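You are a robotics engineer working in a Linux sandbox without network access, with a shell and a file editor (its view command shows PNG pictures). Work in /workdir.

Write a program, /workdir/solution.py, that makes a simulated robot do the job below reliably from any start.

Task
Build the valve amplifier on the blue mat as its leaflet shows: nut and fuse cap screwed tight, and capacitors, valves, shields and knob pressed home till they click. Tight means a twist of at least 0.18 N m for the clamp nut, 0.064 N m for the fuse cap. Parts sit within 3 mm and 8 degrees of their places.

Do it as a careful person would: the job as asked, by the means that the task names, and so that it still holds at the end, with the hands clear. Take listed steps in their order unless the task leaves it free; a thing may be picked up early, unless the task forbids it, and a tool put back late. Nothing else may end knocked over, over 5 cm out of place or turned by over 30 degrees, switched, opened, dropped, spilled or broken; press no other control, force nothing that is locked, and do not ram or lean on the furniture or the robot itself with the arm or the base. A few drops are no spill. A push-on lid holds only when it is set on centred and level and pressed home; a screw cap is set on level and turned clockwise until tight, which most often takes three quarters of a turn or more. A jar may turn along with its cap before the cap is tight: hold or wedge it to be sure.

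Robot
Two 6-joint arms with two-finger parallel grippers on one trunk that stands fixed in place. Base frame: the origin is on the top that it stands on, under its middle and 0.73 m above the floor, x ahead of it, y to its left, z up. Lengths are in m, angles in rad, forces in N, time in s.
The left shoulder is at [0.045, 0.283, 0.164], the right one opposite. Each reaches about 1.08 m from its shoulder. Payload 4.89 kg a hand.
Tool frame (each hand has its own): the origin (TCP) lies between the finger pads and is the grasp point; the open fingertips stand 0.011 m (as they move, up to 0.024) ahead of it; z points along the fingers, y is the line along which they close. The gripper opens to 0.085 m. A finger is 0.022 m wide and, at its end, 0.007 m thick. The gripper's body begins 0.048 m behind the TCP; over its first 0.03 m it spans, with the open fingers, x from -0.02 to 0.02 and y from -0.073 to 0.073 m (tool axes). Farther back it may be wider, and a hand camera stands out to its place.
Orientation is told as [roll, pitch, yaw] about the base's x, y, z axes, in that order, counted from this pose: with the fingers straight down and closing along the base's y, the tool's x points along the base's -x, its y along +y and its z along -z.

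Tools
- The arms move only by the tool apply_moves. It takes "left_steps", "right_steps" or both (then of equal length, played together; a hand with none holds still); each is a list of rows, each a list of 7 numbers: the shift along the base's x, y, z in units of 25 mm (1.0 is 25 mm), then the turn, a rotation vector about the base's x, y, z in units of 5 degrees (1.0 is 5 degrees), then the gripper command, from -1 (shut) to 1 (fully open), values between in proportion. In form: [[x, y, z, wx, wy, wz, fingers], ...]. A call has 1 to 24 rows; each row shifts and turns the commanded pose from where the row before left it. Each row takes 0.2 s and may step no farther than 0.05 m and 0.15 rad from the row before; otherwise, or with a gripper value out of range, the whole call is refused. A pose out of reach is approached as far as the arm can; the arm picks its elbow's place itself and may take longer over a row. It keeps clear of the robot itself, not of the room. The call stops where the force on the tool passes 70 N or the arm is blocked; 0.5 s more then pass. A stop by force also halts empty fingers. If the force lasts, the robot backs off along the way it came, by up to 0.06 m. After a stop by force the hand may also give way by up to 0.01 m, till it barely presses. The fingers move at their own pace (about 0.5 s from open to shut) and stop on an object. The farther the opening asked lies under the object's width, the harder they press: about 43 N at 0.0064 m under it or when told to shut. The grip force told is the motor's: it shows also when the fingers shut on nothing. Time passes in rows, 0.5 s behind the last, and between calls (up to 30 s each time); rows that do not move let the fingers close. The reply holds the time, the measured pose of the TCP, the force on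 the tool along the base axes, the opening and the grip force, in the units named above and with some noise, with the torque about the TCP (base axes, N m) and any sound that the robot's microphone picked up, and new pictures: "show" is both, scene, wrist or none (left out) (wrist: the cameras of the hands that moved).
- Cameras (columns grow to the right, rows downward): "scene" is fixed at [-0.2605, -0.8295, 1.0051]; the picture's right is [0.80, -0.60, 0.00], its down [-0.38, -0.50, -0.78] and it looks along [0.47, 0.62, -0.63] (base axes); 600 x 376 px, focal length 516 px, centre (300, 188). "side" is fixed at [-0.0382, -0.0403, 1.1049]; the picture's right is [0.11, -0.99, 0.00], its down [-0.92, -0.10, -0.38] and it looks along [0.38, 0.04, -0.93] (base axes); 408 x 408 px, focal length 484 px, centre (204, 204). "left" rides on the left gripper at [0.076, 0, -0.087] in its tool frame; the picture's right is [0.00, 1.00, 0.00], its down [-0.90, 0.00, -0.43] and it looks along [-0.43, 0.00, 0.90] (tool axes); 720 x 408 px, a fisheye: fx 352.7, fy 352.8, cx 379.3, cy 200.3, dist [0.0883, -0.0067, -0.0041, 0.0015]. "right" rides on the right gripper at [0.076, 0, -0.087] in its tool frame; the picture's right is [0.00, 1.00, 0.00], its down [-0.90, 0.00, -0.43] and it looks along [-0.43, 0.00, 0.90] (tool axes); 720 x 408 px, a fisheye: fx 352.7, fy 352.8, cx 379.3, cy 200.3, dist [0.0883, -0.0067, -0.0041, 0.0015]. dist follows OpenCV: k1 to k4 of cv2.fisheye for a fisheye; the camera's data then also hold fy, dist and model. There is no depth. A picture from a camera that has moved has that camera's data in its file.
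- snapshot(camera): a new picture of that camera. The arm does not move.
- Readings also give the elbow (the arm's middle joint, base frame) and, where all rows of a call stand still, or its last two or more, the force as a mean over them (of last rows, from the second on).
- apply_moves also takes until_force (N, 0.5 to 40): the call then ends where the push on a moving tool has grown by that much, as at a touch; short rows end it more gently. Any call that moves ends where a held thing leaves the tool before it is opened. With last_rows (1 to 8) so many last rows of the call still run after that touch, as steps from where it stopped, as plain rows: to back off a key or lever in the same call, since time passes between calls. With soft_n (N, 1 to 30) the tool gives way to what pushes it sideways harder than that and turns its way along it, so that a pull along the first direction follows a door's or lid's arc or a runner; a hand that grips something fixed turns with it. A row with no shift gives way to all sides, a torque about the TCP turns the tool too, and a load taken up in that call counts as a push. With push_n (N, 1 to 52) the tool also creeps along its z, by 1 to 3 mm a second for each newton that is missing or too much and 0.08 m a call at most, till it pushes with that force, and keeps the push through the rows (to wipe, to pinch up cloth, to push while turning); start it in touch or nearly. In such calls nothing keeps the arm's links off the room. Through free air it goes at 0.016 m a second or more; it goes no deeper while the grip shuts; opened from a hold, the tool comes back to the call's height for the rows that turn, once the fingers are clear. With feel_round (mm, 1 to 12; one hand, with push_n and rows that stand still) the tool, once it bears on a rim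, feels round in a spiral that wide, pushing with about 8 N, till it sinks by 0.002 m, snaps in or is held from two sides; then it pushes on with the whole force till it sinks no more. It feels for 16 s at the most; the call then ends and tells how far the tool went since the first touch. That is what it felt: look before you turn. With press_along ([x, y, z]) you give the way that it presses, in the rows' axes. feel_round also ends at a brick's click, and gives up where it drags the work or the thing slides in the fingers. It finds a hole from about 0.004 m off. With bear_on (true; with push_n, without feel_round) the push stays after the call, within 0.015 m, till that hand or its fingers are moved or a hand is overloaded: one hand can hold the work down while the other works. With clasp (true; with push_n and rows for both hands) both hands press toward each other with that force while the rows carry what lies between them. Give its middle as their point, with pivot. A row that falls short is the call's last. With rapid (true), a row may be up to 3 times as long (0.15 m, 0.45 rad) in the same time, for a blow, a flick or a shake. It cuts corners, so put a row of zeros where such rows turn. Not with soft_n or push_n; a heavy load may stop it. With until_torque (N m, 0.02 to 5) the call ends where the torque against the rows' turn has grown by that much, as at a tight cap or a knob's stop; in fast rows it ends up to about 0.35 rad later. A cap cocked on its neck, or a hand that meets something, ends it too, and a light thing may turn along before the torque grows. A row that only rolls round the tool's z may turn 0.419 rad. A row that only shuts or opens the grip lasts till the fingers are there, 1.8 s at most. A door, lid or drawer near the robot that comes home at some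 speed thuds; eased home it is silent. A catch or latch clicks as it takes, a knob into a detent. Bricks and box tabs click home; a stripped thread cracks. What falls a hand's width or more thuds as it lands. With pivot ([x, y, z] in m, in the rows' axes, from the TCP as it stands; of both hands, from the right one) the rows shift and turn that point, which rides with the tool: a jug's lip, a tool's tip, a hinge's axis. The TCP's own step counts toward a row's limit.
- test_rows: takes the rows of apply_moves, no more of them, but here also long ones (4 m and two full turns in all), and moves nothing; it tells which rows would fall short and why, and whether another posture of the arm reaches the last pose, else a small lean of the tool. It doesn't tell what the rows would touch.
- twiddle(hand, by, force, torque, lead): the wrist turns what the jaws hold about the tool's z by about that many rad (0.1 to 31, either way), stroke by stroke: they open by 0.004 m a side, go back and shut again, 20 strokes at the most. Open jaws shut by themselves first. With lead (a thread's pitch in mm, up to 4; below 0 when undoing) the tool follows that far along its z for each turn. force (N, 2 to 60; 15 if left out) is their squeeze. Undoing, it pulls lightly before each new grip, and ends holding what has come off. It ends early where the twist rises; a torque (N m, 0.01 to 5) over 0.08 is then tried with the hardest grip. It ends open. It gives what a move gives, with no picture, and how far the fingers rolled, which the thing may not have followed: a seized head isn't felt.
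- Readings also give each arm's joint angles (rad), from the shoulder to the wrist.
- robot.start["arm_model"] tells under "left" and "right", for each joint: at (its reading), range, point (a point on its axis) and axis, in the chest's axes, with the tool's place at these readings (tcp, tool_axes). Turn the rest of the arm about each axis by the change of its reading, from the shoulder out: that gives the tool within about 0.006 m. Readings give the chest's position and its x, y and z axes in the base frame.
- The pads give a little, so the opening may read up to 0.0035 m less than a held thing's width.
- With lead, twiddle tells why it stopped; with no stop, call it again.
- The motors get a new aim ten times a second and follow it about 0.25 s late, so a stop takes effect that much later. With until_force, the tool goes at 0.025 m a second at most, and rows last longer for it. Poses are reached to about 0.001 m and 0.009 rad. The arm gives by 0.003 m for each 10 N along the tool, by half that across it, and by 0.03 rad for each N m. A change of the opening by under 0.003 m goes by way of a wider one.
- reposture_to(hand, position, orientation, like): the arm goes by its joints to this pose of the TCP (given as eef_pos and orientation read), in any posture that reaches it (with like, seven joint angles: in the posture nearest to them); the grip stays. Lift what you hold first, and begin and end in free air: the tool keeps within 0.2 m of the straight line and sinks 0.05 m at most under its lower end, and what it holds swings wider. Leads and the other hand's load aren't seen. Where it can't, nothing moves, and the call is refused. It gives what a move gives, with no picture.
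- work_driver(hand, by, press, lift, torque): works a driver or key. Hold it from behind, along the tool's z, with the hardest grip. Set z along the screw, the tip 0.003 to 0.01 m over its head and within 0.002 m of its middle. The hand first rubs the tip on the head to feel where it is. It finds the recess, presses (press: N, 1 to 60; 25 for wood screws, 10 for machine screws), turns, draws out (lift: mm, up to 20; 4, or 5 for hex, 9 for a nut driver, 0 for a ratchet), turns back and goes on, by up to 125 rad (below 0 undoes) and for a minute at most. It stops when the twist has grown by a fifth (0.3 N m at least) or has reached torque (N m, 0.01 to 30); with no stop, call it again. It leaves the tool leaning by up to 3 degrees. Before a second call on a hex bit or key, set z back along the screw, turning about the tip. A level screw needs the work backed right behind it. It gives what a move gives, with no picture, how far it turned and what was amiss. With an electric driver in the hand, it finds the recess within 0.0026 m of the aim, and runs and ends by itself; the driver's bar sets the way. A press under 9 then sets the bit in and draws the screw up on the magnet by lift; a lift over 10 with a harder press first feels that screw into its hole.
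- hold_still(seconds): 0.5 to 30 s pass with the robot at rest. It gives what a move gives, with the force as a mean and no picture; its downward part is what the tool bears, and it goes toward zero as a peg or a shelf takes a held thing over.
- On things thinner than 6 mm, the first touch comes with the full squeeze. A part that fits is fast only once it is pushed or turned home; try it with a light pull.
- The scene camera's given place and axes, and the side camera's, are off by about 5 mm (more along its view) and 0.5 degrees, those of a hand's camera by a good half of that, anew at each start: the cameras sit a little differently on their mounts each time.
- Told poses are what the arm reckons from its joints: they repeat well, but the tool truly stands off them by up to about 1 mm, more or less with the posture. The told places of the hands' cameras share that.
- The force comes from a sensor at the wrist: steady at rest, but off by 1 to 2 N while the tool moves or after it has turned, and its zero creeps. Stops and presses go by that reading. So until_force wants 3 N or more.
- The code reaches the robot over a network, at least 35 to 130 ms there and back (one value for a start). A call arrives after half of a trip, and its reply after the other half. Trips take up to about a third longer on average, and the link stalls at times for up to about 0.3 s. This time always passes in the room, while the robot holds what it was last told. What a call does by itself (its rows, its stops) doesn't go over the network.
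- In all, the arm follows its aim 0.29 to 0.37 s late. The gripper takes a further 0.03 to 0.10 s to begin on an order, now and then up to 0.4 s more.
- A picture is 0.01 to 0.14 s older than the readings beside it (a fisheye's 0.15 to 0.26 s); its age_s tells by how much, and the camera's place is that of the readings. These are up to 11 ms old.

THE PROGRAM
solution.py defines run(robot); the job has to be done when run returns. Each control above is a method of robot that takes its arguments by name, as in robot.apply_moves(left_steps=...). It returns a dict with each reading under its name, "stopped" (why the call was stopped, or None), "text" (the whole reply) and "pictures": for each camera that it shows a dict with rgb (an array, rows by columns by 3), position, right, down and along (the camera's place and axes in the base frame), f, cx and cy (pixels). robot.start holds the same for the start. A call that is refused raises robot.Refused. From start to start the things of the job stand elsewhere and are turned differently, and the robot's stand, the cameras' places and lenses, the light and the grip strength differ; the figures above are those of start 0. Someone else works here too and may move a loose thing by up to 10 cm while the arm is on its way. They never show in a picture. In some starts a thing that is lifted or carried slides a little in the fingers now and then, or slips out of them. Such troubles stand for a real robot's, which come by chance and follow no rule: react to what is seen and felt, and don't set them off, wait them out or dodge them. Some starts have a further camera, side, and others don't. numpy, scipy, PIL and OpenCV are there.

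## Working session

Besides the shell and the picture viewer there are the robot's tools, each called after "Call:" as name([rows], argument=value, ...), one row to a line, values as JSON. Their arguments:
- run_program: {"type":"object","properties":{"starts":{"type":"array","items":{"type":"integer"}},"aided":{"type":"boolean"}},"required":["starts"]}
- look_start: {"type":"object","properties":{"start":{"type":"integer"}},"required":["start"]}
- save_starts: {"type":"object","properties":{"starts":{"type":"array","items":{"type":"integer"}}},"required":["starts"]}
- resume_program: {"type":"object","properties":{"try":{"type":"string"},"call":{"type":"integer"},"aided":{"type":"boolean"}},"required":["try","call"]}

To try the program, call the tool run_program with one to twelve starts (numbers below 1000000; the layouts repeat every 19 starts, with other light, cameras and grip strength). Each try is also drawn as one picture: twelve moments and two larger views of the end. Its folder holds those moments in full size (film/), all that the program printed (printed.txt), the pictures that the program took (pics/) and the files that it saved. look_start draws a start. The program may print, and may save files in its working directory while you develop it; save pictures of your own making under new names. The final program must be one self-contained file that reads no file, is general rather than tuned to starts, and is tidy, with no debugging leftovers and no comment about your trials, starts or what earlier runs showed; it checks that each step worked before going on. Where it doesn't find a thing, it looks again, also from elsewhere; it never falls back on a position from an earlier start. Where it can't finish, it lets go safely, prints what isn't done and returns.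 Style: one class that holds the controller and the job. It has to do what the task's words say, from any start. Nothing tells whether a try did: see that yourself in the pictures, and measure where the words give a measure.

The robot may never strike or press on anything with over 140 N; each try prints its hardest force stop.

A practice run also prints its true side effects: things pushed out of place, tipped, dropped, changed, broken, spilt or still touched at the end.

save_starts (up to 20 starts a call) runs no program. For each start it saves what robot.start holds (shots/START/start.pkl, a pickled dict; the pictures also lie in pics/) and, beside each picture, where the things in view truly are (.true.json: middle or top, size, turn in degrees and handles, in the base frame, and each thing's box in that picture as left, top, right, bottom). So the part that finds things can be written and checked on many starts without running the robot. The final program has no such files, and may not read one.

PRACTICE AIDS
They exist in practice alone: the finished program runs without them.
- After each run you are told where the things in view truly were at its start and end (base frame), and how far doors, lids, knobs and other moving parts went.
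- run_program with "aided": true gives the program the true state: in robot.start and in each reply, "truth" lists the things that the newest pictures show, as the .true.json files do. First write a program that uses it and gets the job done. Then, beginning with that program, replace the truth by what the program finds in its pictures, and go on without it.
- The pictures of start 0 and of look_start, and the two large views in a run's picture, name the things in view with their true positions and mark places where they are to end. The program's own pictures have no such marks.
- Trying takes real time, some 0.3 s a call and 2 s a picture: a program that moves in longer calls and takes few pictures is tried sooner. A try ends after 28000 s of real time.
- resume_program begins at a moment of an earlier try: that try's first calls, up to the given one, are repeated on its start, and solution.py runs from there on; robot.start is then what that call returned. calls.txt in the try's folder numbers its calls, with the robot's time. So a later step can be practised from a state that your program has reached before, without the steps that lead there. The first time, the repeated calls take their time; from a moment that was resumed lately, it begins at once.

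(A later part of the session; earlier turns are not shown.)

```bash
cd /workdir/dev; cat src/00_head.py src/05_models.py src/10_geom.py src/20_vision.py
```

```text
"""Builds the valve amplifier on the blue mat, in the order of its leaflet.

Lengths are in metres and angles in radians unless a table says otherwise.
A pose is [x, y, z, roll, pitch, yaw] of a tool, as the robot tells it.
"""
import copy
import itertools
from types import SimpleNamespace as Record

import cv2
import numpy as np
from scipy.spatial import KDTree
from scipy.spatial.transform import Rotation

MM = 0.001
UP = np.array([0.0, 0.0, 1.0])
HANDS = ("right", "left")
OTHER = {"right": "left", "left": "right"}
INWARD = {"right": 1.0, "left": -1.0}
FULL_OPENING = 0.085
PACKING = 256
LANDING_ERROR = np.array([0.0006] * 3 + [0.006] * 3)
SELF_MARGIN = 0.016
ARM_GIVE = 0.0003
MOST_LEAN = 0.92
SWINGS = (0.0, 0.5, 1.0)
CAMERA_PLACE = np.array([0.076, 0.0, -0.087])
CAMERA_ALONG = np.array([-0.43, 0.0, 0.903])
MAST_FOOT = (np.zeros(3), UP, 0.049, 0.09)
MAST_PLATE = (np.array([-0.012, 0.0, 0.097]), np.eye(3), np.array([0.092, 0.025, 0.01]))
MAST_POLE = (np.array([0.0, 0.0, 0.1]), np.array([-0.2, 0.0, 0.9]), 0.02)

# The bench, measured from the middle of the blue mat.
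MAT_HALF = np.array([0.16, 0.275])
MAT_TOP = 0.002
LEFT_WALL, FAR_WALL = 0.585, 0.37
BENCH_HALF = np.array([0.4, 0.56])
LEAFLET_FOOT, LEAFLET_SLOPE, LEAFLET_TOP = 0.167, 0.577, 0.27
LOOSE_TOP = 0.085

# Paints: mean and spread of warmth, of purple against green, and of lightness; all against the bench's.
PAINTS = {
    "mat": ((-0.35, -0.02, -0.3), (0.11, 0.15, 0.7)),
    "wood": ((0.25, 0.1, -0.45), (0.09, 0.15, 0.6)),
    "white": ((0.01, -0.01, 0.5), (0.06, 0.06, 0.3)),
    "copper": ((0.52, 0.1, -1.05), (0.26, 0.2, 0.5)),
    "orange": ((0.52, 0.03, -0.6), (0.26, 0.24, 0.55)),
    "red": ((0.22, 0.68, -1.0), (0.22, 0.2, 0.5)),
    "brass": ((0.15, -0.37, -0.8), (0.25, 0.13, 0.7)),
    "cream": ((0.08, -0.09, -0.3), (0.11, 0.08, 0.55)),
    "ceramic": ((0.0, -0.01, 0.05), (0.07, 0.06, 0.5)),
    "brown": ((0.0, 0.15, -1.3), (0.2, 0.1, 0.5)),
    "black": ((-0.1, 0.03, -1.5), (0.15, 0.08, 0.4)),
    "grey": ((-0.04, 0.02, -0.7), (0.06, 0.06, 0.35)),
    "steel": ((-0.05, 0.03, -0.3), (0.07, 0.06, 0.7)),
}

# Round things as stacks of tubes: outer radius, inner radius, from, to (all in mm), paint.
# Glass hides nothing; an inner radius below zero makes a dome.
SHAPES = {
    "transformer": [(28, 8.3, 3.5, 24.5, "copper"), (24.5, 11, 24.5, 28, "copper")],
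    "dish": [(23, 20.5, 0, 9, "steel"), (20.5, 3.3, 0, 3, "steel")],
    "nut": [(7, 3, 0, 8.3, "black"), (13.5, 3, 8.3, 20, "black")],
    "fuse": [(3.1, 0, 0, 6, "steel"), (3.1, 0, 6, 26, "ceramic"), (3.1, 0, 26, 32, "steel")],
    "fuse cap": [(10.4, 7, 0, 12, "orange"), (10.4, 0, 12, 25, "orange")],
    "capacitor": [(12.4, 0, 0, 30, "red"), (12.4, 0, 30, 33, "steel"), (12.4, 10, 33, 42, "red"),
                  (10, 0, 33, 42, "steel")],
    "small valve": [(10.3, 0, 5.5, 9.5, "black"), (10.2, 0, 9.5, 42, "glass"), (9, 0, 14, 15, "steel"),
                    (5.5, 0, 15, 36, "grey"), (10, -1, 42, 51, "steel")],
    "shield": [(13.9, 11.5, 0, 44, "brass")],
    "large valve": [(14.4, 0, 6, 23.5, "brown"), (14.2, 0, 23.5, 63, "glass"), (12.8, 0, 28, 29, "steel"),
                    (7.8, 0, 29, 58, "grey"), (14, -1, 63, 74, "steel")],
    "knob": [(14, 3.2, 0, 12, "cream"), (14, 0, 12, 17, "cream")],
    "post": [(7.6, 0, 0, 18, "black"), (3, 0, 18, 41.5, "steel")],
    "fuse holder": [(6.6, 3.7, 0, 17.3, "black")],
    "clip": [(15.7, 12.8, 0, 10, "steel")],
    "small socket": [(11.2, 6.8, 0, 7, "cream")],
    "large socket": [(16.2, 10.2, 0, 7, "cream")],
    "shaft": [(5, 0, 0, 3.5, "steel"), (3, 0, 3.5, 14.5, "steel")],
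}
EITHER_WAY_UP = ("transformer", "fuse")
ENDS_ALIKE = ("dish", "fuse cap", "shield", "knob")

# The chassis in its own frame, whose origin lies under its middle. Fixtures are in mm from the plate's middle.
CHASSIS_HALF = np.array([0.141, 0.066])
PLATE_HALF = np.array([0.1288, 0.064])
PLATE_TOP, CHEEK_TOP = 0.045, 0.046
FIXTURES = [("post", 12, 30, 0), ("fuse holder", 100, 35, 0), ("clip", -110, 38, 0), ("clip", -62, 38, 0),
            ("small socket", -50, -33, 0), ("small socket", 50, -33, 0),
            ("large socket", -106, -33, 0), ("large socket", 106, -33, 0), ("shaft", 0, -40, 0)]

# The rack in its own frame. Its holes are place and radius in mm; the fuse comes in the first.
RACK_HALF = np.array([0.1415, 0.02])
RACK_TOP, RACK_FLOOR = 0.011, 0.004
RACK_HOLES = [(-119.6, 3.7), (-64.6, 7.2), (-9.5, 7.2), (50.7, 10.6), (116.3, 10.6)]

# The leaflet's steps. Each names a part, its fixture and how it is fastened, and tells in mm how high
# the part's foot is over the plate where it meets a rim and where it is home.
STEPS = [("transformer", "post", "rest", 18, 0),
         ("dish", "post", "rest", 42, 28),
         ("nut", "post", "screw", 42, 31),
         ("fuse", "fuse holder", "rest", 17, 0),
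         ("fuse cap", "fuse holder", "screw", 17, 10.3),
         ("capacitor", "clip", "click", 10, 0),
         ("small valve", "small socket", "click", 7, 0),
         ("shield", "small socket", "click", 7, 0),
         ("large valve", "large socket", "click", 7, 0),
         ("knob", "shaft", "click", 15, 3)]

# Twists in N m: the least that will do where the fingers slip, and the one aimed at. Both are more than tight.
THREADS = {"nut": Record(length=0.006, twists=(0.2, 0.28)), "fuse cap": Record(length=0.003, twists=(0.09, 0.13))}
THREAD_PITCH = 0.001
STROKE_ROLL = 1.6

# Heights in mm at which parts may be gripped; the first is the one for fitting them.
GRIP_HEIGHTS = {"transformer": (11, 17), "dish": (6, 8, 3), "nut": (12.5, 16, 10.5), "fuse": (25, 16),
                "fuse cap": (15, 19, 10), "capacitor": (23, 33), "small valve": (24, 36), "shield": (25, 35),
                "large valve": (40, 55, 16), "knob": (8, 12, 5)}
# Points of the pads that may do the gripping: mm aside from their middle and behind their tips.
PAD_POINTS = [(0, 3), (-3.5, 3), (3.5, 3), (-7, 3), (7, 3), (-9.5, 1.5), (9.5, 1.5)]

# Likely errors of place and turn before a fit.
CAMERA_LEEWAY = np.array([0.002, 0.002, 0.003, 0.004, 0.004, 0.004, 0.5, 0.5, 0.001, 0.001])
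SWAY_LEEWAY = np.array([0.0005, 0.0005, 0.0005, 0.002, 0.002, 0.002])
FLAT_LEEWAY = np.array([0.01, 0.01, 1e-5, 1e-5, 1e-5, 0.05])
TIPPED_LEEWAY = np.array([0.01, 0.01, 0.001, 0.02, 0.02, 0.05])
NEAR_LEEWAY = np.array([0.003, 0.003, 1e-5, 1e-5, 1e-5, 0.005])

# Scores from which a thing counts as seen anywhere, where it is looked for, and where it was before.
SURE, LIKELY, FAINT = 0.4, 0.28, 0.17
# The share of those that is asked of a thin and pale part.
FAINTNESS = {"fuse": 0.68}

# Degrees from the upright at which loose parts are looked for.
TILTS = (0, 40, 90, 180)
FINE_TILTS = (0, 20, 40, 55, 68, 80, 90, 100, 115, 135, 160, 180)

# What the hands look at to survey the bench: x and y from the mat's middle, and the yaw.
SURVEY = {"left": [(-0.03, 0.33, -1.6), (-0.05, 0.12, -1.6), (-0.05, -0.1, -1.6), (0.06, 0.1, 0.0), (0.0, 0.32, 1.1)],
          "right": [(0.06, -0.15, 0.0), (-0.05, -0.29, 1.6), (-0.07, -0.06, 1.6), (-0.07, 0.2, 1.6),
                    (-0.24, 0.12, 2.7), (-0.24, -0.15, 3.6)]}

def unit(v):
    return v / (np.linalg.norm(v, axis=-1, keepdims=True) + 1e-12)


def wrap(angle):
    return (angle + np.pi) % (2 * np.pi) - np.pi


def heading(angle):
    """The level unit vector at this angle."""
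    return np.stack([np.cos(angle), np.sin(angle), np.zeros_like(angle)], -1)


def yawed(angle):
    return Rotation.from_rotvec(angle * UP).as_matrix()


def tool_axes(pose):
    """The tool's axes as the columns of a matrix, for one pose or a list of them."""
    return Rotation.from_euler("xyz", np.asarray(pose)[..., 3:]).as_matrix() * [-1.0, 1.0, -1.0]


def pose_of(place, axes):
    angles = (np.arctan2(axes[..., 2, 1], -axes[..., 2, 2]), np.arcsin(np.clip(axes[..., 2, 0], -1, 1)),
              np.arctan2(-axes[..., 1, 0], -axes[..., 0, 0]))
    return np.concatenate([place, np.stack(angles, -1)], -1)


def pose_with(point, place, yaw, pitch=0.0):
    """The pose that brings a point of the tool frame to a place in the base frame."""
    pose = np.array([0.0, 0.0, 0.0, 0.0, pitch, yaw])
    pose[:3] = place - tool_axes(pose) @ point
    return pose


def is_endwise(hold):
    return abs(hold.axis[1]) > 0.7


def width_of(hold):
    """How wide a part is between the fingers."""
    return hold.kind.height if is_endwise(hold) else 2 * hold.kind.radius


def cross_axis(hold):
    """The axis of the tool that is sure to run across a part held so."""
    return np.eye(3)[0 if is_endwise(hold) else 1]


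def pose_holding(hold, target, across):
    """The pose that brings a held part to a target's pose, with the tool's cross axis near each way given."""
    frames = []
    for along, second in ((target.axis, across), (hold.axis, cross_axis(hold))):
        third = unit(np.cross(along, second))
        frames.append(np.stack([along + 0 * third, np.cross(third, along), third], -1))
    axes = frames[0] @ frames[1].T
    return pose_of(target.foot - axes @ hold.foot, axes)


def shifted(pose, by):
    return np.concatenate([pose[:3] + by, pose[3:]])


def turned(pose, angle):
    return np.append(pose[:5], pose[5] + angle)


def rolled(pose, angles):
    """A pose turned by each of these angles about the tool's own axis, anticlockwise as seen from behind."""
    return np.array([pose_of(pose[:3], tool_axes(pose) @ yawed(-angle)) for angle in angles])


def between(start, goal, step=0.04, turn=0.14):
    """Poses in even steps from start to goal, both included."""
    way = goal - start
    count = max(np.linalg.norm(way[:3]) / step, (np.hypot(way[4], way[5]) + abs(way[3])) / turn, 1)
    return np.linspace(start, goal, int(np.ceil(count)) + 1)


def fingertip(opening):
    """How far the fingertips stand ahead of the TCP: they swing on an arc."""
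    return np.sqrt(0.0571 ** 2 - (opening / 2 - 0.0049) ** 2) - 0.0328


def hand_spheres(opening):
    """The hand as spheres [x, y, z, radius] in the tool frame."""
    half, tip = opening / 2 / MM, fingertip(opening) / MM
    knuckle, crank = np.array([half + 22, tip - 50]), np.array([57, -58 - 0.5 * half])
    spheres = [(0, 0, -64, 18), (55, 0, -112, 11), (-42, 0, -92, 17), (-42, 0, -108, 17),
               (0, 0, -122, 42), (0, 0, -160, 42)]
    for side in (-1, 1):
        for x, back in itertools.product((-11, -4, 4, 11), (0, 7, 17, 27, 37)):
            spheres += [(x, side * (half + out), tip - back, 0) for out in (0, 13 if back else 7)]
        for x in (-7, 7):
            spheres.append((x, side * (half + 11), tip - 48, 11))
            spheres += [(x, side * y, z, 12) for y, z in np.linspace(knuckle, crank, 4)]
        spheres += [(0, side * 24, -76, 19), (84, side * 8, -96, 19)]
    return np.array(spheres) * MM


def all_round(axis, count):
    """Unit vectors in even steps round an axis; the first is level."""
    return Rotation.from_rotvec(np.arange(count)[:, None] * 2 * np.pi / count * axis).apply(
        heading(np.arctan2(axis[1], axis[0]) + np.pi / 2))


def part_spheres(part):
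    """Points on a part's mantle, as spheres without radius."""
    ring = all_round(part.axis, 8) * part.kind.radius
    points = part.foot + np.linspace(0, part.kind.height, 5)[:, None, None] * part.axis + ring
    return np.pad(points.reshape(-1, 3), ((0, 0), (0, 1)))


def placed(poses, spheres):
    """The middles of spheres of the tool frame in the base frame, for each pose."""
    return poses[:, None, :3] + spheres[:, :3] @ tool_axes(poses).swapaxes(1, 2)


def lowest(poses, spheres):
    return (placed(poses, spheres)[..., 2] - spheres[:, 3]).min(1)


def box_gap(points, middle, axes, half):
    """Signed distance of points from a box."""
    q = np.abs((points - middle) @ axes) - half
    return np.linalg.norm(np.maximum(q, 0), axis=-1) + np.minimum(q.max(-1), 0)


def cylinder_gap(points, foot, axis, radius, length):
    """Signed distance of points from a cylinder with flat ends."""
    d = points - foot
    along = d @ axis
    out = np.sqrt(np.maximum((d * d).sum(-1) - along ** 2, 0)) - radius
    beyond = np.abs(along - length / 2) - length / 2
    return np.hypot(np.maximum(out, 0), np.maximum(beyond, 0)) + np.minimum(np.maximum(out, beyond), 0)


def capsule_gap(points, a, b, radius):
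    """Signed distance of points from a capsule; a and b broadcast against the points."""
    way, d = b - a, points - a
    share = np.clip((d * way).sum(-1) / (way * way).sum(-1), 0, 1)
    return np.linalg.norm(d - share[..., None] * way, axis=-1) - radius


def mast_gap(points):
    """Distance from the mast between the arms: its foot, its plate and its pole."""
    return np.minimum.reduce([cylinder_gap(points, *MAST_FOOT), box_gap(points, *MAST_PLATE),
                              capsule_gap(points, *MAST_POLE)])


def slab(thing, half, height):
    """The box (middle, axes, half size) of a flat thing that stands on its foot."""
    return thing.foot + height / 2 * thing.axes[:, 2], thing.axes, np.append(half, height / 2)


def lens_radius(angle, k):
    a2 = angle * angle
    return angle * (1 + a2 * (k[0] + a2 * (k[1] + a2 * (k[2] + a2 * k[3]))))


def project(view, points):
    """Pixels of points of the base frame in a hand camera's picture."""
    q = (points - view.place) @ view.axes
    off = np.hypot(q[..., 0], q[..., 1]) + 1e-9
    scale = lens_radius(np.minimum(np.arctan2(off, q[..., 2]), 1.5), view.dist) / off
    return q[..., :2] * scale[..., None] * view.focal + view.centre


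def rays(view, pixels):
    """Unit directions in the base frame along which these pixels look."""
    m = (pixels - view.centre) / view.focal
    angles = np.linspace(0, 1.5, 300)
    angle = np.interp(np.linalg.norm(m, axis=-1), lens_radius(angles, view.dist), angles)[..., None]
    return np.concatenate([unit(m) * np.sin(angle), np.cos(angle)], -1) @ view.axes.T


def packed(image):
    """An image in whole numbers, to save memory."""
    return np.clip(image * PACKING, -32000, 32000).astype(np.int16)


def sample(image, pixels):
    """Interpolated values of an image at an array of pixels; zero outside it."""
    flat = pixels.reshape(-1, 2).astype(np.float32)
    width = min(max(len(flat), 1), 2048)
    grid = np.zeros((len(flat) // width + 1, width, 2), np.float32)
    grid.reshape(-1, 2)[:len(flat)] = flat
    values = cv2.remap(image, grid, None, cv2.INTER_LINEAR) / np.float32(PACKING if image.dtype == np.int16 else 1)
    return values.reshape((-1,) + image.shape[2:])[:len(flat)].reshape(pixels.shape[:-1] + image.shape[2:])


def level_grid(low, high, cell, z):
    x, y = np.meshgrid(np.arange(low[0], high[0], cell), np.arange(low[1], high[1], cell), indexing="ij")
    return np.stack([x, y, np.full_like(x, z)], -1)


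def round_kind(name):
    """A round thing's size, and the points by which it is known in a picture.

    Points are [toward the camera, sideways, along the axis]. For each slant of
    the line of sight, a table tells which of them the thing itself hides.
    """
    tubes = SHAPES[name]
< truncated lines 346-402 >
...eways = unit(np.cross(axes, sight + 1e-7))
    slant = np.arccos(np.clip((sight * axes).sum(-1), -1, 1))
    return np.stack([np.cross(sideways, axes), sideways, axes], -2), slant


def slant_row(slant):
    return np.rint(slant * 36 / np.pi).astype(int)


def round_outline(kind, feet, axes, camera, stride=1):
    """Edge points and their tangents, for a list of poses. Tangents of hidden points are zero."""
    frames, slant = facing(kind, feet, axes, camera)
    tangents = kind.tangents[::stride] * kind.points_seen[slant_row(slant), ::stride, None]
    points = np.broadcast_to(kind.points[::stride], tangents.shape)
    for radius, low, rise in kind.domes:
        angle = np.linspace(-1.4, 1.4, 9)[::min(stride, 4), None]
        far = unit(np.stack([-np.cos(slant) / rise, 0 * slant, np.sin(slant) / radius], -1))[:, None]
        sideways, scale = np.array([0.0, 1.0, 0.0]), np.array([radius, radius, rise])
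        points = np.concatenate([points, (np.cos(angle) * far + np.sin(angle) * sideways) * scale + low * UP], 1)
        tangents = np.concatenate([tangents, (np.cos(angle) * sideways - np.sin(angle) * far) * scale * 0.35], 1)
    return feet[:, None] + points @ frames, tangents @ frames


def rectangle_outline(low, high, z, step=0.006):
    """Edge points and tangents of a level rectangle."""
    corners = np.array([[*low, z], [high[0], low[1], z], [*high, z], [low[0], high[1], z], [*low, z]])
    knots = np.concatenate([np.linspace(a, b, int(np.linalg.norm(b - a) / step) + 1, endpoint=False)
                            for a, b in zip(corners, corners[1:])] + [corners[:1]])
    return (knots[1:] + knots[:-1]) / 2, np.diff(knots, axis=0)


def circle_outline(middle, radius):
    out = heading(np.arange(16) * np.pi / 8)
    return middle + radius * out, np.cross(UP, out) * radius * np.pi / 8


def mounted(chassis, fixture):
    """A fixture, or a part that is home, as it stands on the chassis."""
    foot = chassis.foot + chassis.axes @ (np.multiply(fixture[1:], MM) + PLATE_TOP * UP)
    return Record(kind=KINDS[fixture[0]], foot=foot, axis=chassis.axes[:, 2])


def uncovered(fixtures):
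    """Those fixtures on which nothing wider has been put since."""
    return [one for k, one in enumerate(fixtures) if not any(
        later[1:3] == one[1:3] and KINDS[later[0]].radius > KINDS[one[0]].radius for later in fixtures[k + 1:])]


def outline(thing, camera):
    """Edge points and tangents of a round part, or of a flat thing with its fixtures."""
    if hasattr(thing, "kind"):
        points, tangents = round_outline(thing.kind, thing.foot[None], thing.axis[None], camera)
        return points[0], tangents[0]
    pieces = [(thing.foot + points @ thing.axes.T, tangents @ thing.axes.T) for points, tangents in thing.edges]
    pieces += [outline(mounted(thing, fixture), camera) for fixture in uncovered(thing.fixtures)]
    return tuple(np.concatenate(column) for column in zip(*pieces))


def moved(thing, shift, turn=np.eye(3)):
    """A copy of a thing, turned about its foot and shifted."""
    other = copy.copy(thing)
    other.foot = thing.foot + shift
    if hasattr(thing, "kind"):
        other.axis = turn @ thing.axis
    else:
        other.axes = turn @ thing.axes
    return other


def box_range(origin, ways, middle, axes, half):
    """How far rays run before they meet a box."""
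    start, way = (origin - middle) @ axes, ways @ axes + 1e-9
    entry = ((-np.sign(way) * half - start) / way).max(-1)
    leave = ((np.sign(way) * half - start) / way).min(-1)
    return np.where((entry < leave) & (entry > 0), entry, 9.0)


def cylinder_range(origin, ways, foot, axis, radius, length):
    """How far rays run before they meet a cylinder."""
    start = origin - foot
    height, climb = start @ axis, ways @ axis + 1e-9
    spread, nearing = 1 + 1e-6 - climb ** 2, climb * height - ways @ start
    root = np.sqrt(np.maximum(nearing ** 2 - spread * (start @ start - height ** 2 - radius ** 2), 0))
    entry = np.maximum((nearing - root) / spread, (length * (climb < 0) - height) / climb)
    leave = np.minimum((nearing + root) / spread, (length * (climb > 0) - height) / climb)
    return np.where((entry < leave) & (entry > 0), entry, 9.0)


def develop(view):
    """Adds to a view its colours, its gradients and how strongly and which way its edges run."""
    smooth = cv2.GaussianBlur(view.rgb.astype(np.float32), None, 0.9)
    red, green, blue = np.moveaxis(np.log(smooth + 6), -1, 0)
    view.tint = packed(np.stack([(red - blue) / 2, red + blue - 2 * green, np.log(smooth.mean(-1) + 6)], -1))
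    channels = smooth @ np.float32([[0.33, 0.35, 0.2], [0.34, -0.35, 0.2], [0.33, 0.0, -0.4]])
    dx, dy = (cv2.Scharr(channels, -1, *order) / 32 for order in ((1, 0), (0, 1)))
    strength = np.sqrt((dx * dx + dy * dy).sum(-1))
    noise = np.percentile(strength, 35) + 0.004 * np.median(smooth)
    view.dx, view.dy = packed(dx / noise), packed(dy / noise)
    twice = np.stack([(dx * dx - dy * dy).sum(-1), 2 * (dx * dy).sum(-1)], -1)
    sharp = twice / (strength ** 2 + (2.5 * noise) ** 2)[..., None]
    scale = float(view.focal[0] * MM / np.clip(view.place[2], 0.15, 0.45))
    view.sharp, view.broad = packed(sharp), packed(cv2.GaussianBlur(sharp, None, 1.4 * scale))
    around = cv2.GaussianBlur(np.dstack([sharp, np.linalg.norm(sharp, axis=-1)]), None, 10 * scale)
    view.busy = packed(around[..., 2] - np.linalg.norm(around[..., :2], axis=-1))


def likeness(view, pixels, paint):
    """From 0 to 1, how much these pixels look like a paint."""
    mean, spread = paint
    return 1 / (1 + 0.12 * (((sample(view.tint, pixels) - view.white - mean) / spread) ** 2).sum(-1)) ** 3


def in_sight(view, points):
    """Pixels of points, and whether the picture shows them."""
    pixels = project(view, points)
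    inside = ((pixels > 3) & (pixels < np.array(view.rgb.shape[1::-1]) - 4)).all(-1)
    return pixels, inside & (np.linalg.norm(points - view.place, axis=-1) < sample(view.depth, pixels / 4) + 0.004)


def traced(view, points, tangents):
    """An outline in a picture: its pixels, its normals, and the length in sight that each point stands for."""
    pixels, shown = in_sight(view, points)
    run = (project(view, points + 0.1 * tangents) - pixels) * 10
    return pixels, unit(run)[..., ::-1] * [1, -1], np.linalg.norm(run, axis=-1) * shown


def edge_support(field, pixels, normals):
    """From -1 to 1, how well the picture's edges run along an outline at each of its points."""
    values, (nx, ny) = sample(field, pixels), np.moveaxis(normals, -1, 0)
    return values[..., 0] * (nx * nx - ny * ny) + values[..., 1] * 2 * nx * ny


def edge_offsets(view, thing, reach):
    """Finds the picture's edges near a thing's outline, within about this many metres.

    Gives the outline's points, how many pixels each lies off its edge, how that changes
    as the point moves, and how much the match is worth.
    """
    points, tangents = outline(thing, view.place)
    pixels, normals, length = traced(view, points, tangents)
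    points, pixels, normals, length = (a[length > 0.5] for a in (points, pixels, normals, length))
    slopes = np.stack([((project(view, points + 1e-4 * e) - pixels) * normals).sum(1) for e in np.eye(3)], 1) * 1e4
    span = np.maximum(reach * np.linalg.norm(slopes, axis=1), 2.0)[:, None]
    steps = np.linspace(-1.3, 1.3, 27) * span
    line = pixels[:, None] + steps[..., None] * normals[:, None]
    band = line + np.array([-2, 0, 2])[:, None, None, None] * (normals[:, None, ::-1] * [1, -1])
    across = sample(view.dx, band) * normals[:, :1, None] + sample(view.dy, band) * normals[:, 1:, None]
    response = np.linalg.norm(across.mean(0), axis=-1)
    before, at, after = response[:, :-2], response[:, 1:-1], response[:, 2:]
    merit = ((at > before) & (at >= after)) * at ** 2 / (at ** 2 + 9) * np.exp(-(steps[:, 1:-1] / span) ** 2)
    best = np.arange(len(points)), (merit * np.sqrt(at)).argmax(1)
    fine = (after - before)[best] / (2 * (2 * at - before - after)[best] + 1e-6)
    offsets = steps[:, 1:-1][best] + np.clip(fine, -1, 1) * 0.1 * span[:, 0]
    return Record(points=points, pixels=pixels, normals=normals, offsets=offsets, slopes=slopes,
                  worth=merit[best] * np.minimum(length / 6, 1), span=span[:, 0])


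def camera_slopes(view, match):
    """How matched points shift along their normals with each of the camera's errors."""
    from_centre = match.pixels - view.centre
    zoom = (from_centre * match.normals).sum(1)
    return np.column_stack([-match.slopes @ view.axes, -np.cross(match.points - view.place, match.slopes) @ view.axes,
                            match.normals, zoom, zoom * ((from_centre / view.focal) ** 2).sum(1)])


def outline_score(views, thing):
    """From 0 to 1, how much of a thing's outline the pictures bear out."""
    total = weight = 0.0
    for view in views:
        pixels, normals, length = traced(view, *outline(thing, view.place))
        total += (edge_support(view.sharp, pixels, normals) * length).sum()
        weight += length.sum()
    return total / (weight + 30)


def end_evidence(views, part):
    """In the pictures that show one of a part's ends: the pixels of its edges that are there, less those that are not."""
    total = 0.0
    for view in views:
        if abs(unit(view.place - middle_of(part)) @ part.axis) > 0.42:
            pixels, normals, length = traced(view, *outline(part, view.place))
            total += ((edge_support(view.sharp, pixels, normals) - 0.2) * length).sum()
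    return total


def upended(part):
    return Record(kind=part.kind, foot=part.foot + part.kind.height * part.axis, axis=-part.axis)


def resemblance(views, kind, feet, axes, field="sharp", stride=1):
    """From 0 to 1, how well the pictures bear out a part's outline and colours at each of its poses."""
    edge, edge_weight, colour, colour_weight = np.zeros((4, len(feet)))
    middles = feet + kind.height / 2 * axes
    for view in views:
        sight = middles - view.place
        distance = np.linalg.norm(sight, axis=1)
        near = np.flatnonzero((distance < 0.5) & (np.abs(project(view, middles) / view.centre - 1) < 1.1).all(1))
        pixels, normals, length = traced(view, *round_outline(kind, feet[near], axes[near], view.place, stride))
        edge[near] += (edge_support(getattr(view, field), pixels, normals) * length).sum(1) * stride
        edge_weight[near] += length.sum(1) * stride
        frames, slant = facing(kind, feet[near], axes[near], view.place)
        pixels, shown = in_sight(view, feet[near, None] + kind.spots @ frames)
        weight = (shown & kind.spots_seen[slant_row(slant)]) / distance[near, None]
        colour[near] += (likeness(view, pixels, kind.paint) * weight).sum(1)
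        colour_weight[near] += weight.sum(1)
    return edge / (edge_weight + 30 + 4 * len(views)) * np.sqrt(np.minimum((colour + 0.3) / (colour_weight + 1) / 0.45, 1))


def score_of(views, part):
    return resemblance(views, part.kind, part.foot[None], part.axis[None])[0]


def leaning(tilts, count=24):
    """Axes that lean from the upright by these angles in degrees, all round."""
    return np.array([np.sin(tilt) * heading(k * 2 * np.pi / count) + np.cos(tilt) * UP
                     for tilt in np.radians(tilts) for k in range(count if np.sin(tilt) > 0.01 else 1)])


def resting_foot(kind, places, axes):
    """Where the feet of parts are that rest with their middles over these places."""
    upright = np.abs(axes[..., 2:])
    height = upright * kind.height / 2 + np.sqrt(np.maximum(1 - upright ** 2, 0)) * kind.radius
    return places + height * UP - kind.height / 2 * axes


def middle_of(part):
    return part.foot + part.kind.height / 2 * part.axis


def cylinder_of(part):
    return part.foot, part.axis, part.kind.radius, part.kind.height


def part_gap(points, part):
    return cylinder_gap(points, *cylinder_of(part))


def body_points(part):
    """Points spread through a part's wall."""
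    line = part.foot + np.linspace(0.1, 0.9, 5)[:, None, None] * part.kind.height * part.axis
    return (line + all_round(part.axis, 8) * part.kind.wall).reshape(-1, 3)


def share_within(part, other):
    return (part_gap(body_points(part), other) < 0).mean()


def overlap(a, b):
    """Whether two parts would take up the same room."""
    return max(share_within(a, b), share_within(b, a)) > 0.12


def level_distance(a, b):
    return np.linalg.norm((a - b)[..., :2], axis=-1)


def carried(hold, pose):
    """A part that is held so in the tool frame, as it stands in the base frame."""
    axes = tool_axes(pose)
    return Record(kind=hold.kind, foot=pose[:3] + axes @ hold.foot, axis=axes @ hold.axis)


def gripped(part, pose):
    """A part in the tool frame, as the fingers square and centre it."""
    axes = tool_axes(pose)
    axis = part.axis @ axes
    axis = unit(axis * ([0, 1, 0] if abs(axis[1]) > 0.7 else [1, 0, 1]))
    middle = (middle_of(part) - pose[:3]) @ axes * [1, 0, 1]
    return Record(kind=part.kind, foot=middle - part.kind.height / 2 * axis, axis=axis)


def side_hold(kind, slant=0.0, rank=0, aside=0.0, depth=3.0):
    """A hold on a part's mantle, at a point of the pads that lies so many mm aside and behind their tips."""
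    axis = np.array([np.sin(slant), 0.0, -np.cos(slant)])
    point = np.array([aside * MM, 0.0, fingertip(2 * kind.radius) - depth * MM])
    return Record(kind=kind, foot=point - GRIP_HEIGHTS[kind.name][rank] * MM * axis, axis=axis)


def detour_holds(part):
    """Other ways to hold a part, only to set it down elsewhere, with what each costs; the cheapest first.

    A hold costs more if it does not let the part be stood up, and most if it does not let it be laid down either.
    """
    kind, holds = part.kind, []
    spheres = hand_spheres(2 * kind.radius)
    for slant, rank, (aside, depth) in itertools.product(
            np.radians(np.arange(-150, 151, 10)), range(len(GRIP_HEIGHTS[kind.name])), PAD_POINTS):
        lean = abs(abs(slant) - np.arccos(np.clip(part.axis[2], -1, 1)))
        if lean < MOST_LEAN:
            cost = 0.7 * slant ** 2 + 0.3 * lean ** 2 + 0.15 * rank + 0.004 * aside ** 2
            hold = side_hold(kind, slant, rank, aside, depth)
            ups = np.array([hold.axis, np.sign(slant) * np.cross([0, 1, 0], hold.axis)])
            over_ground = ((spheres[:, :3] - hold.foot) @ ups.T - 1.2 * spheres[:, 3:]).min(0) + [0, kind.radius]
            can_stand, can_lie = (over_ground > 0.0008) & (-ups[:, 2] > np.cos(MOST_LEAN))
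            holds.append((cost + (0.0 if can_stand else 2.0 if can_lie else 5.0), hold))
    if abs(part.axis[2]) < 0.2:
        for side, aside in itertools.product((-1, 1), (0, -8, 8)):
            axis, middle = side * np.eye(3)[1], np.array([aside * MM, 0, fingertip(kind.height) - kind.radius / 2])
            holds.append((4.0 + 0.008 * aside ** 2, Record(kind=kind, foot=middle - kind.height / 2 * axis, axis=axis)))
    return sorted(holds, key=lambda option: option[0])
```

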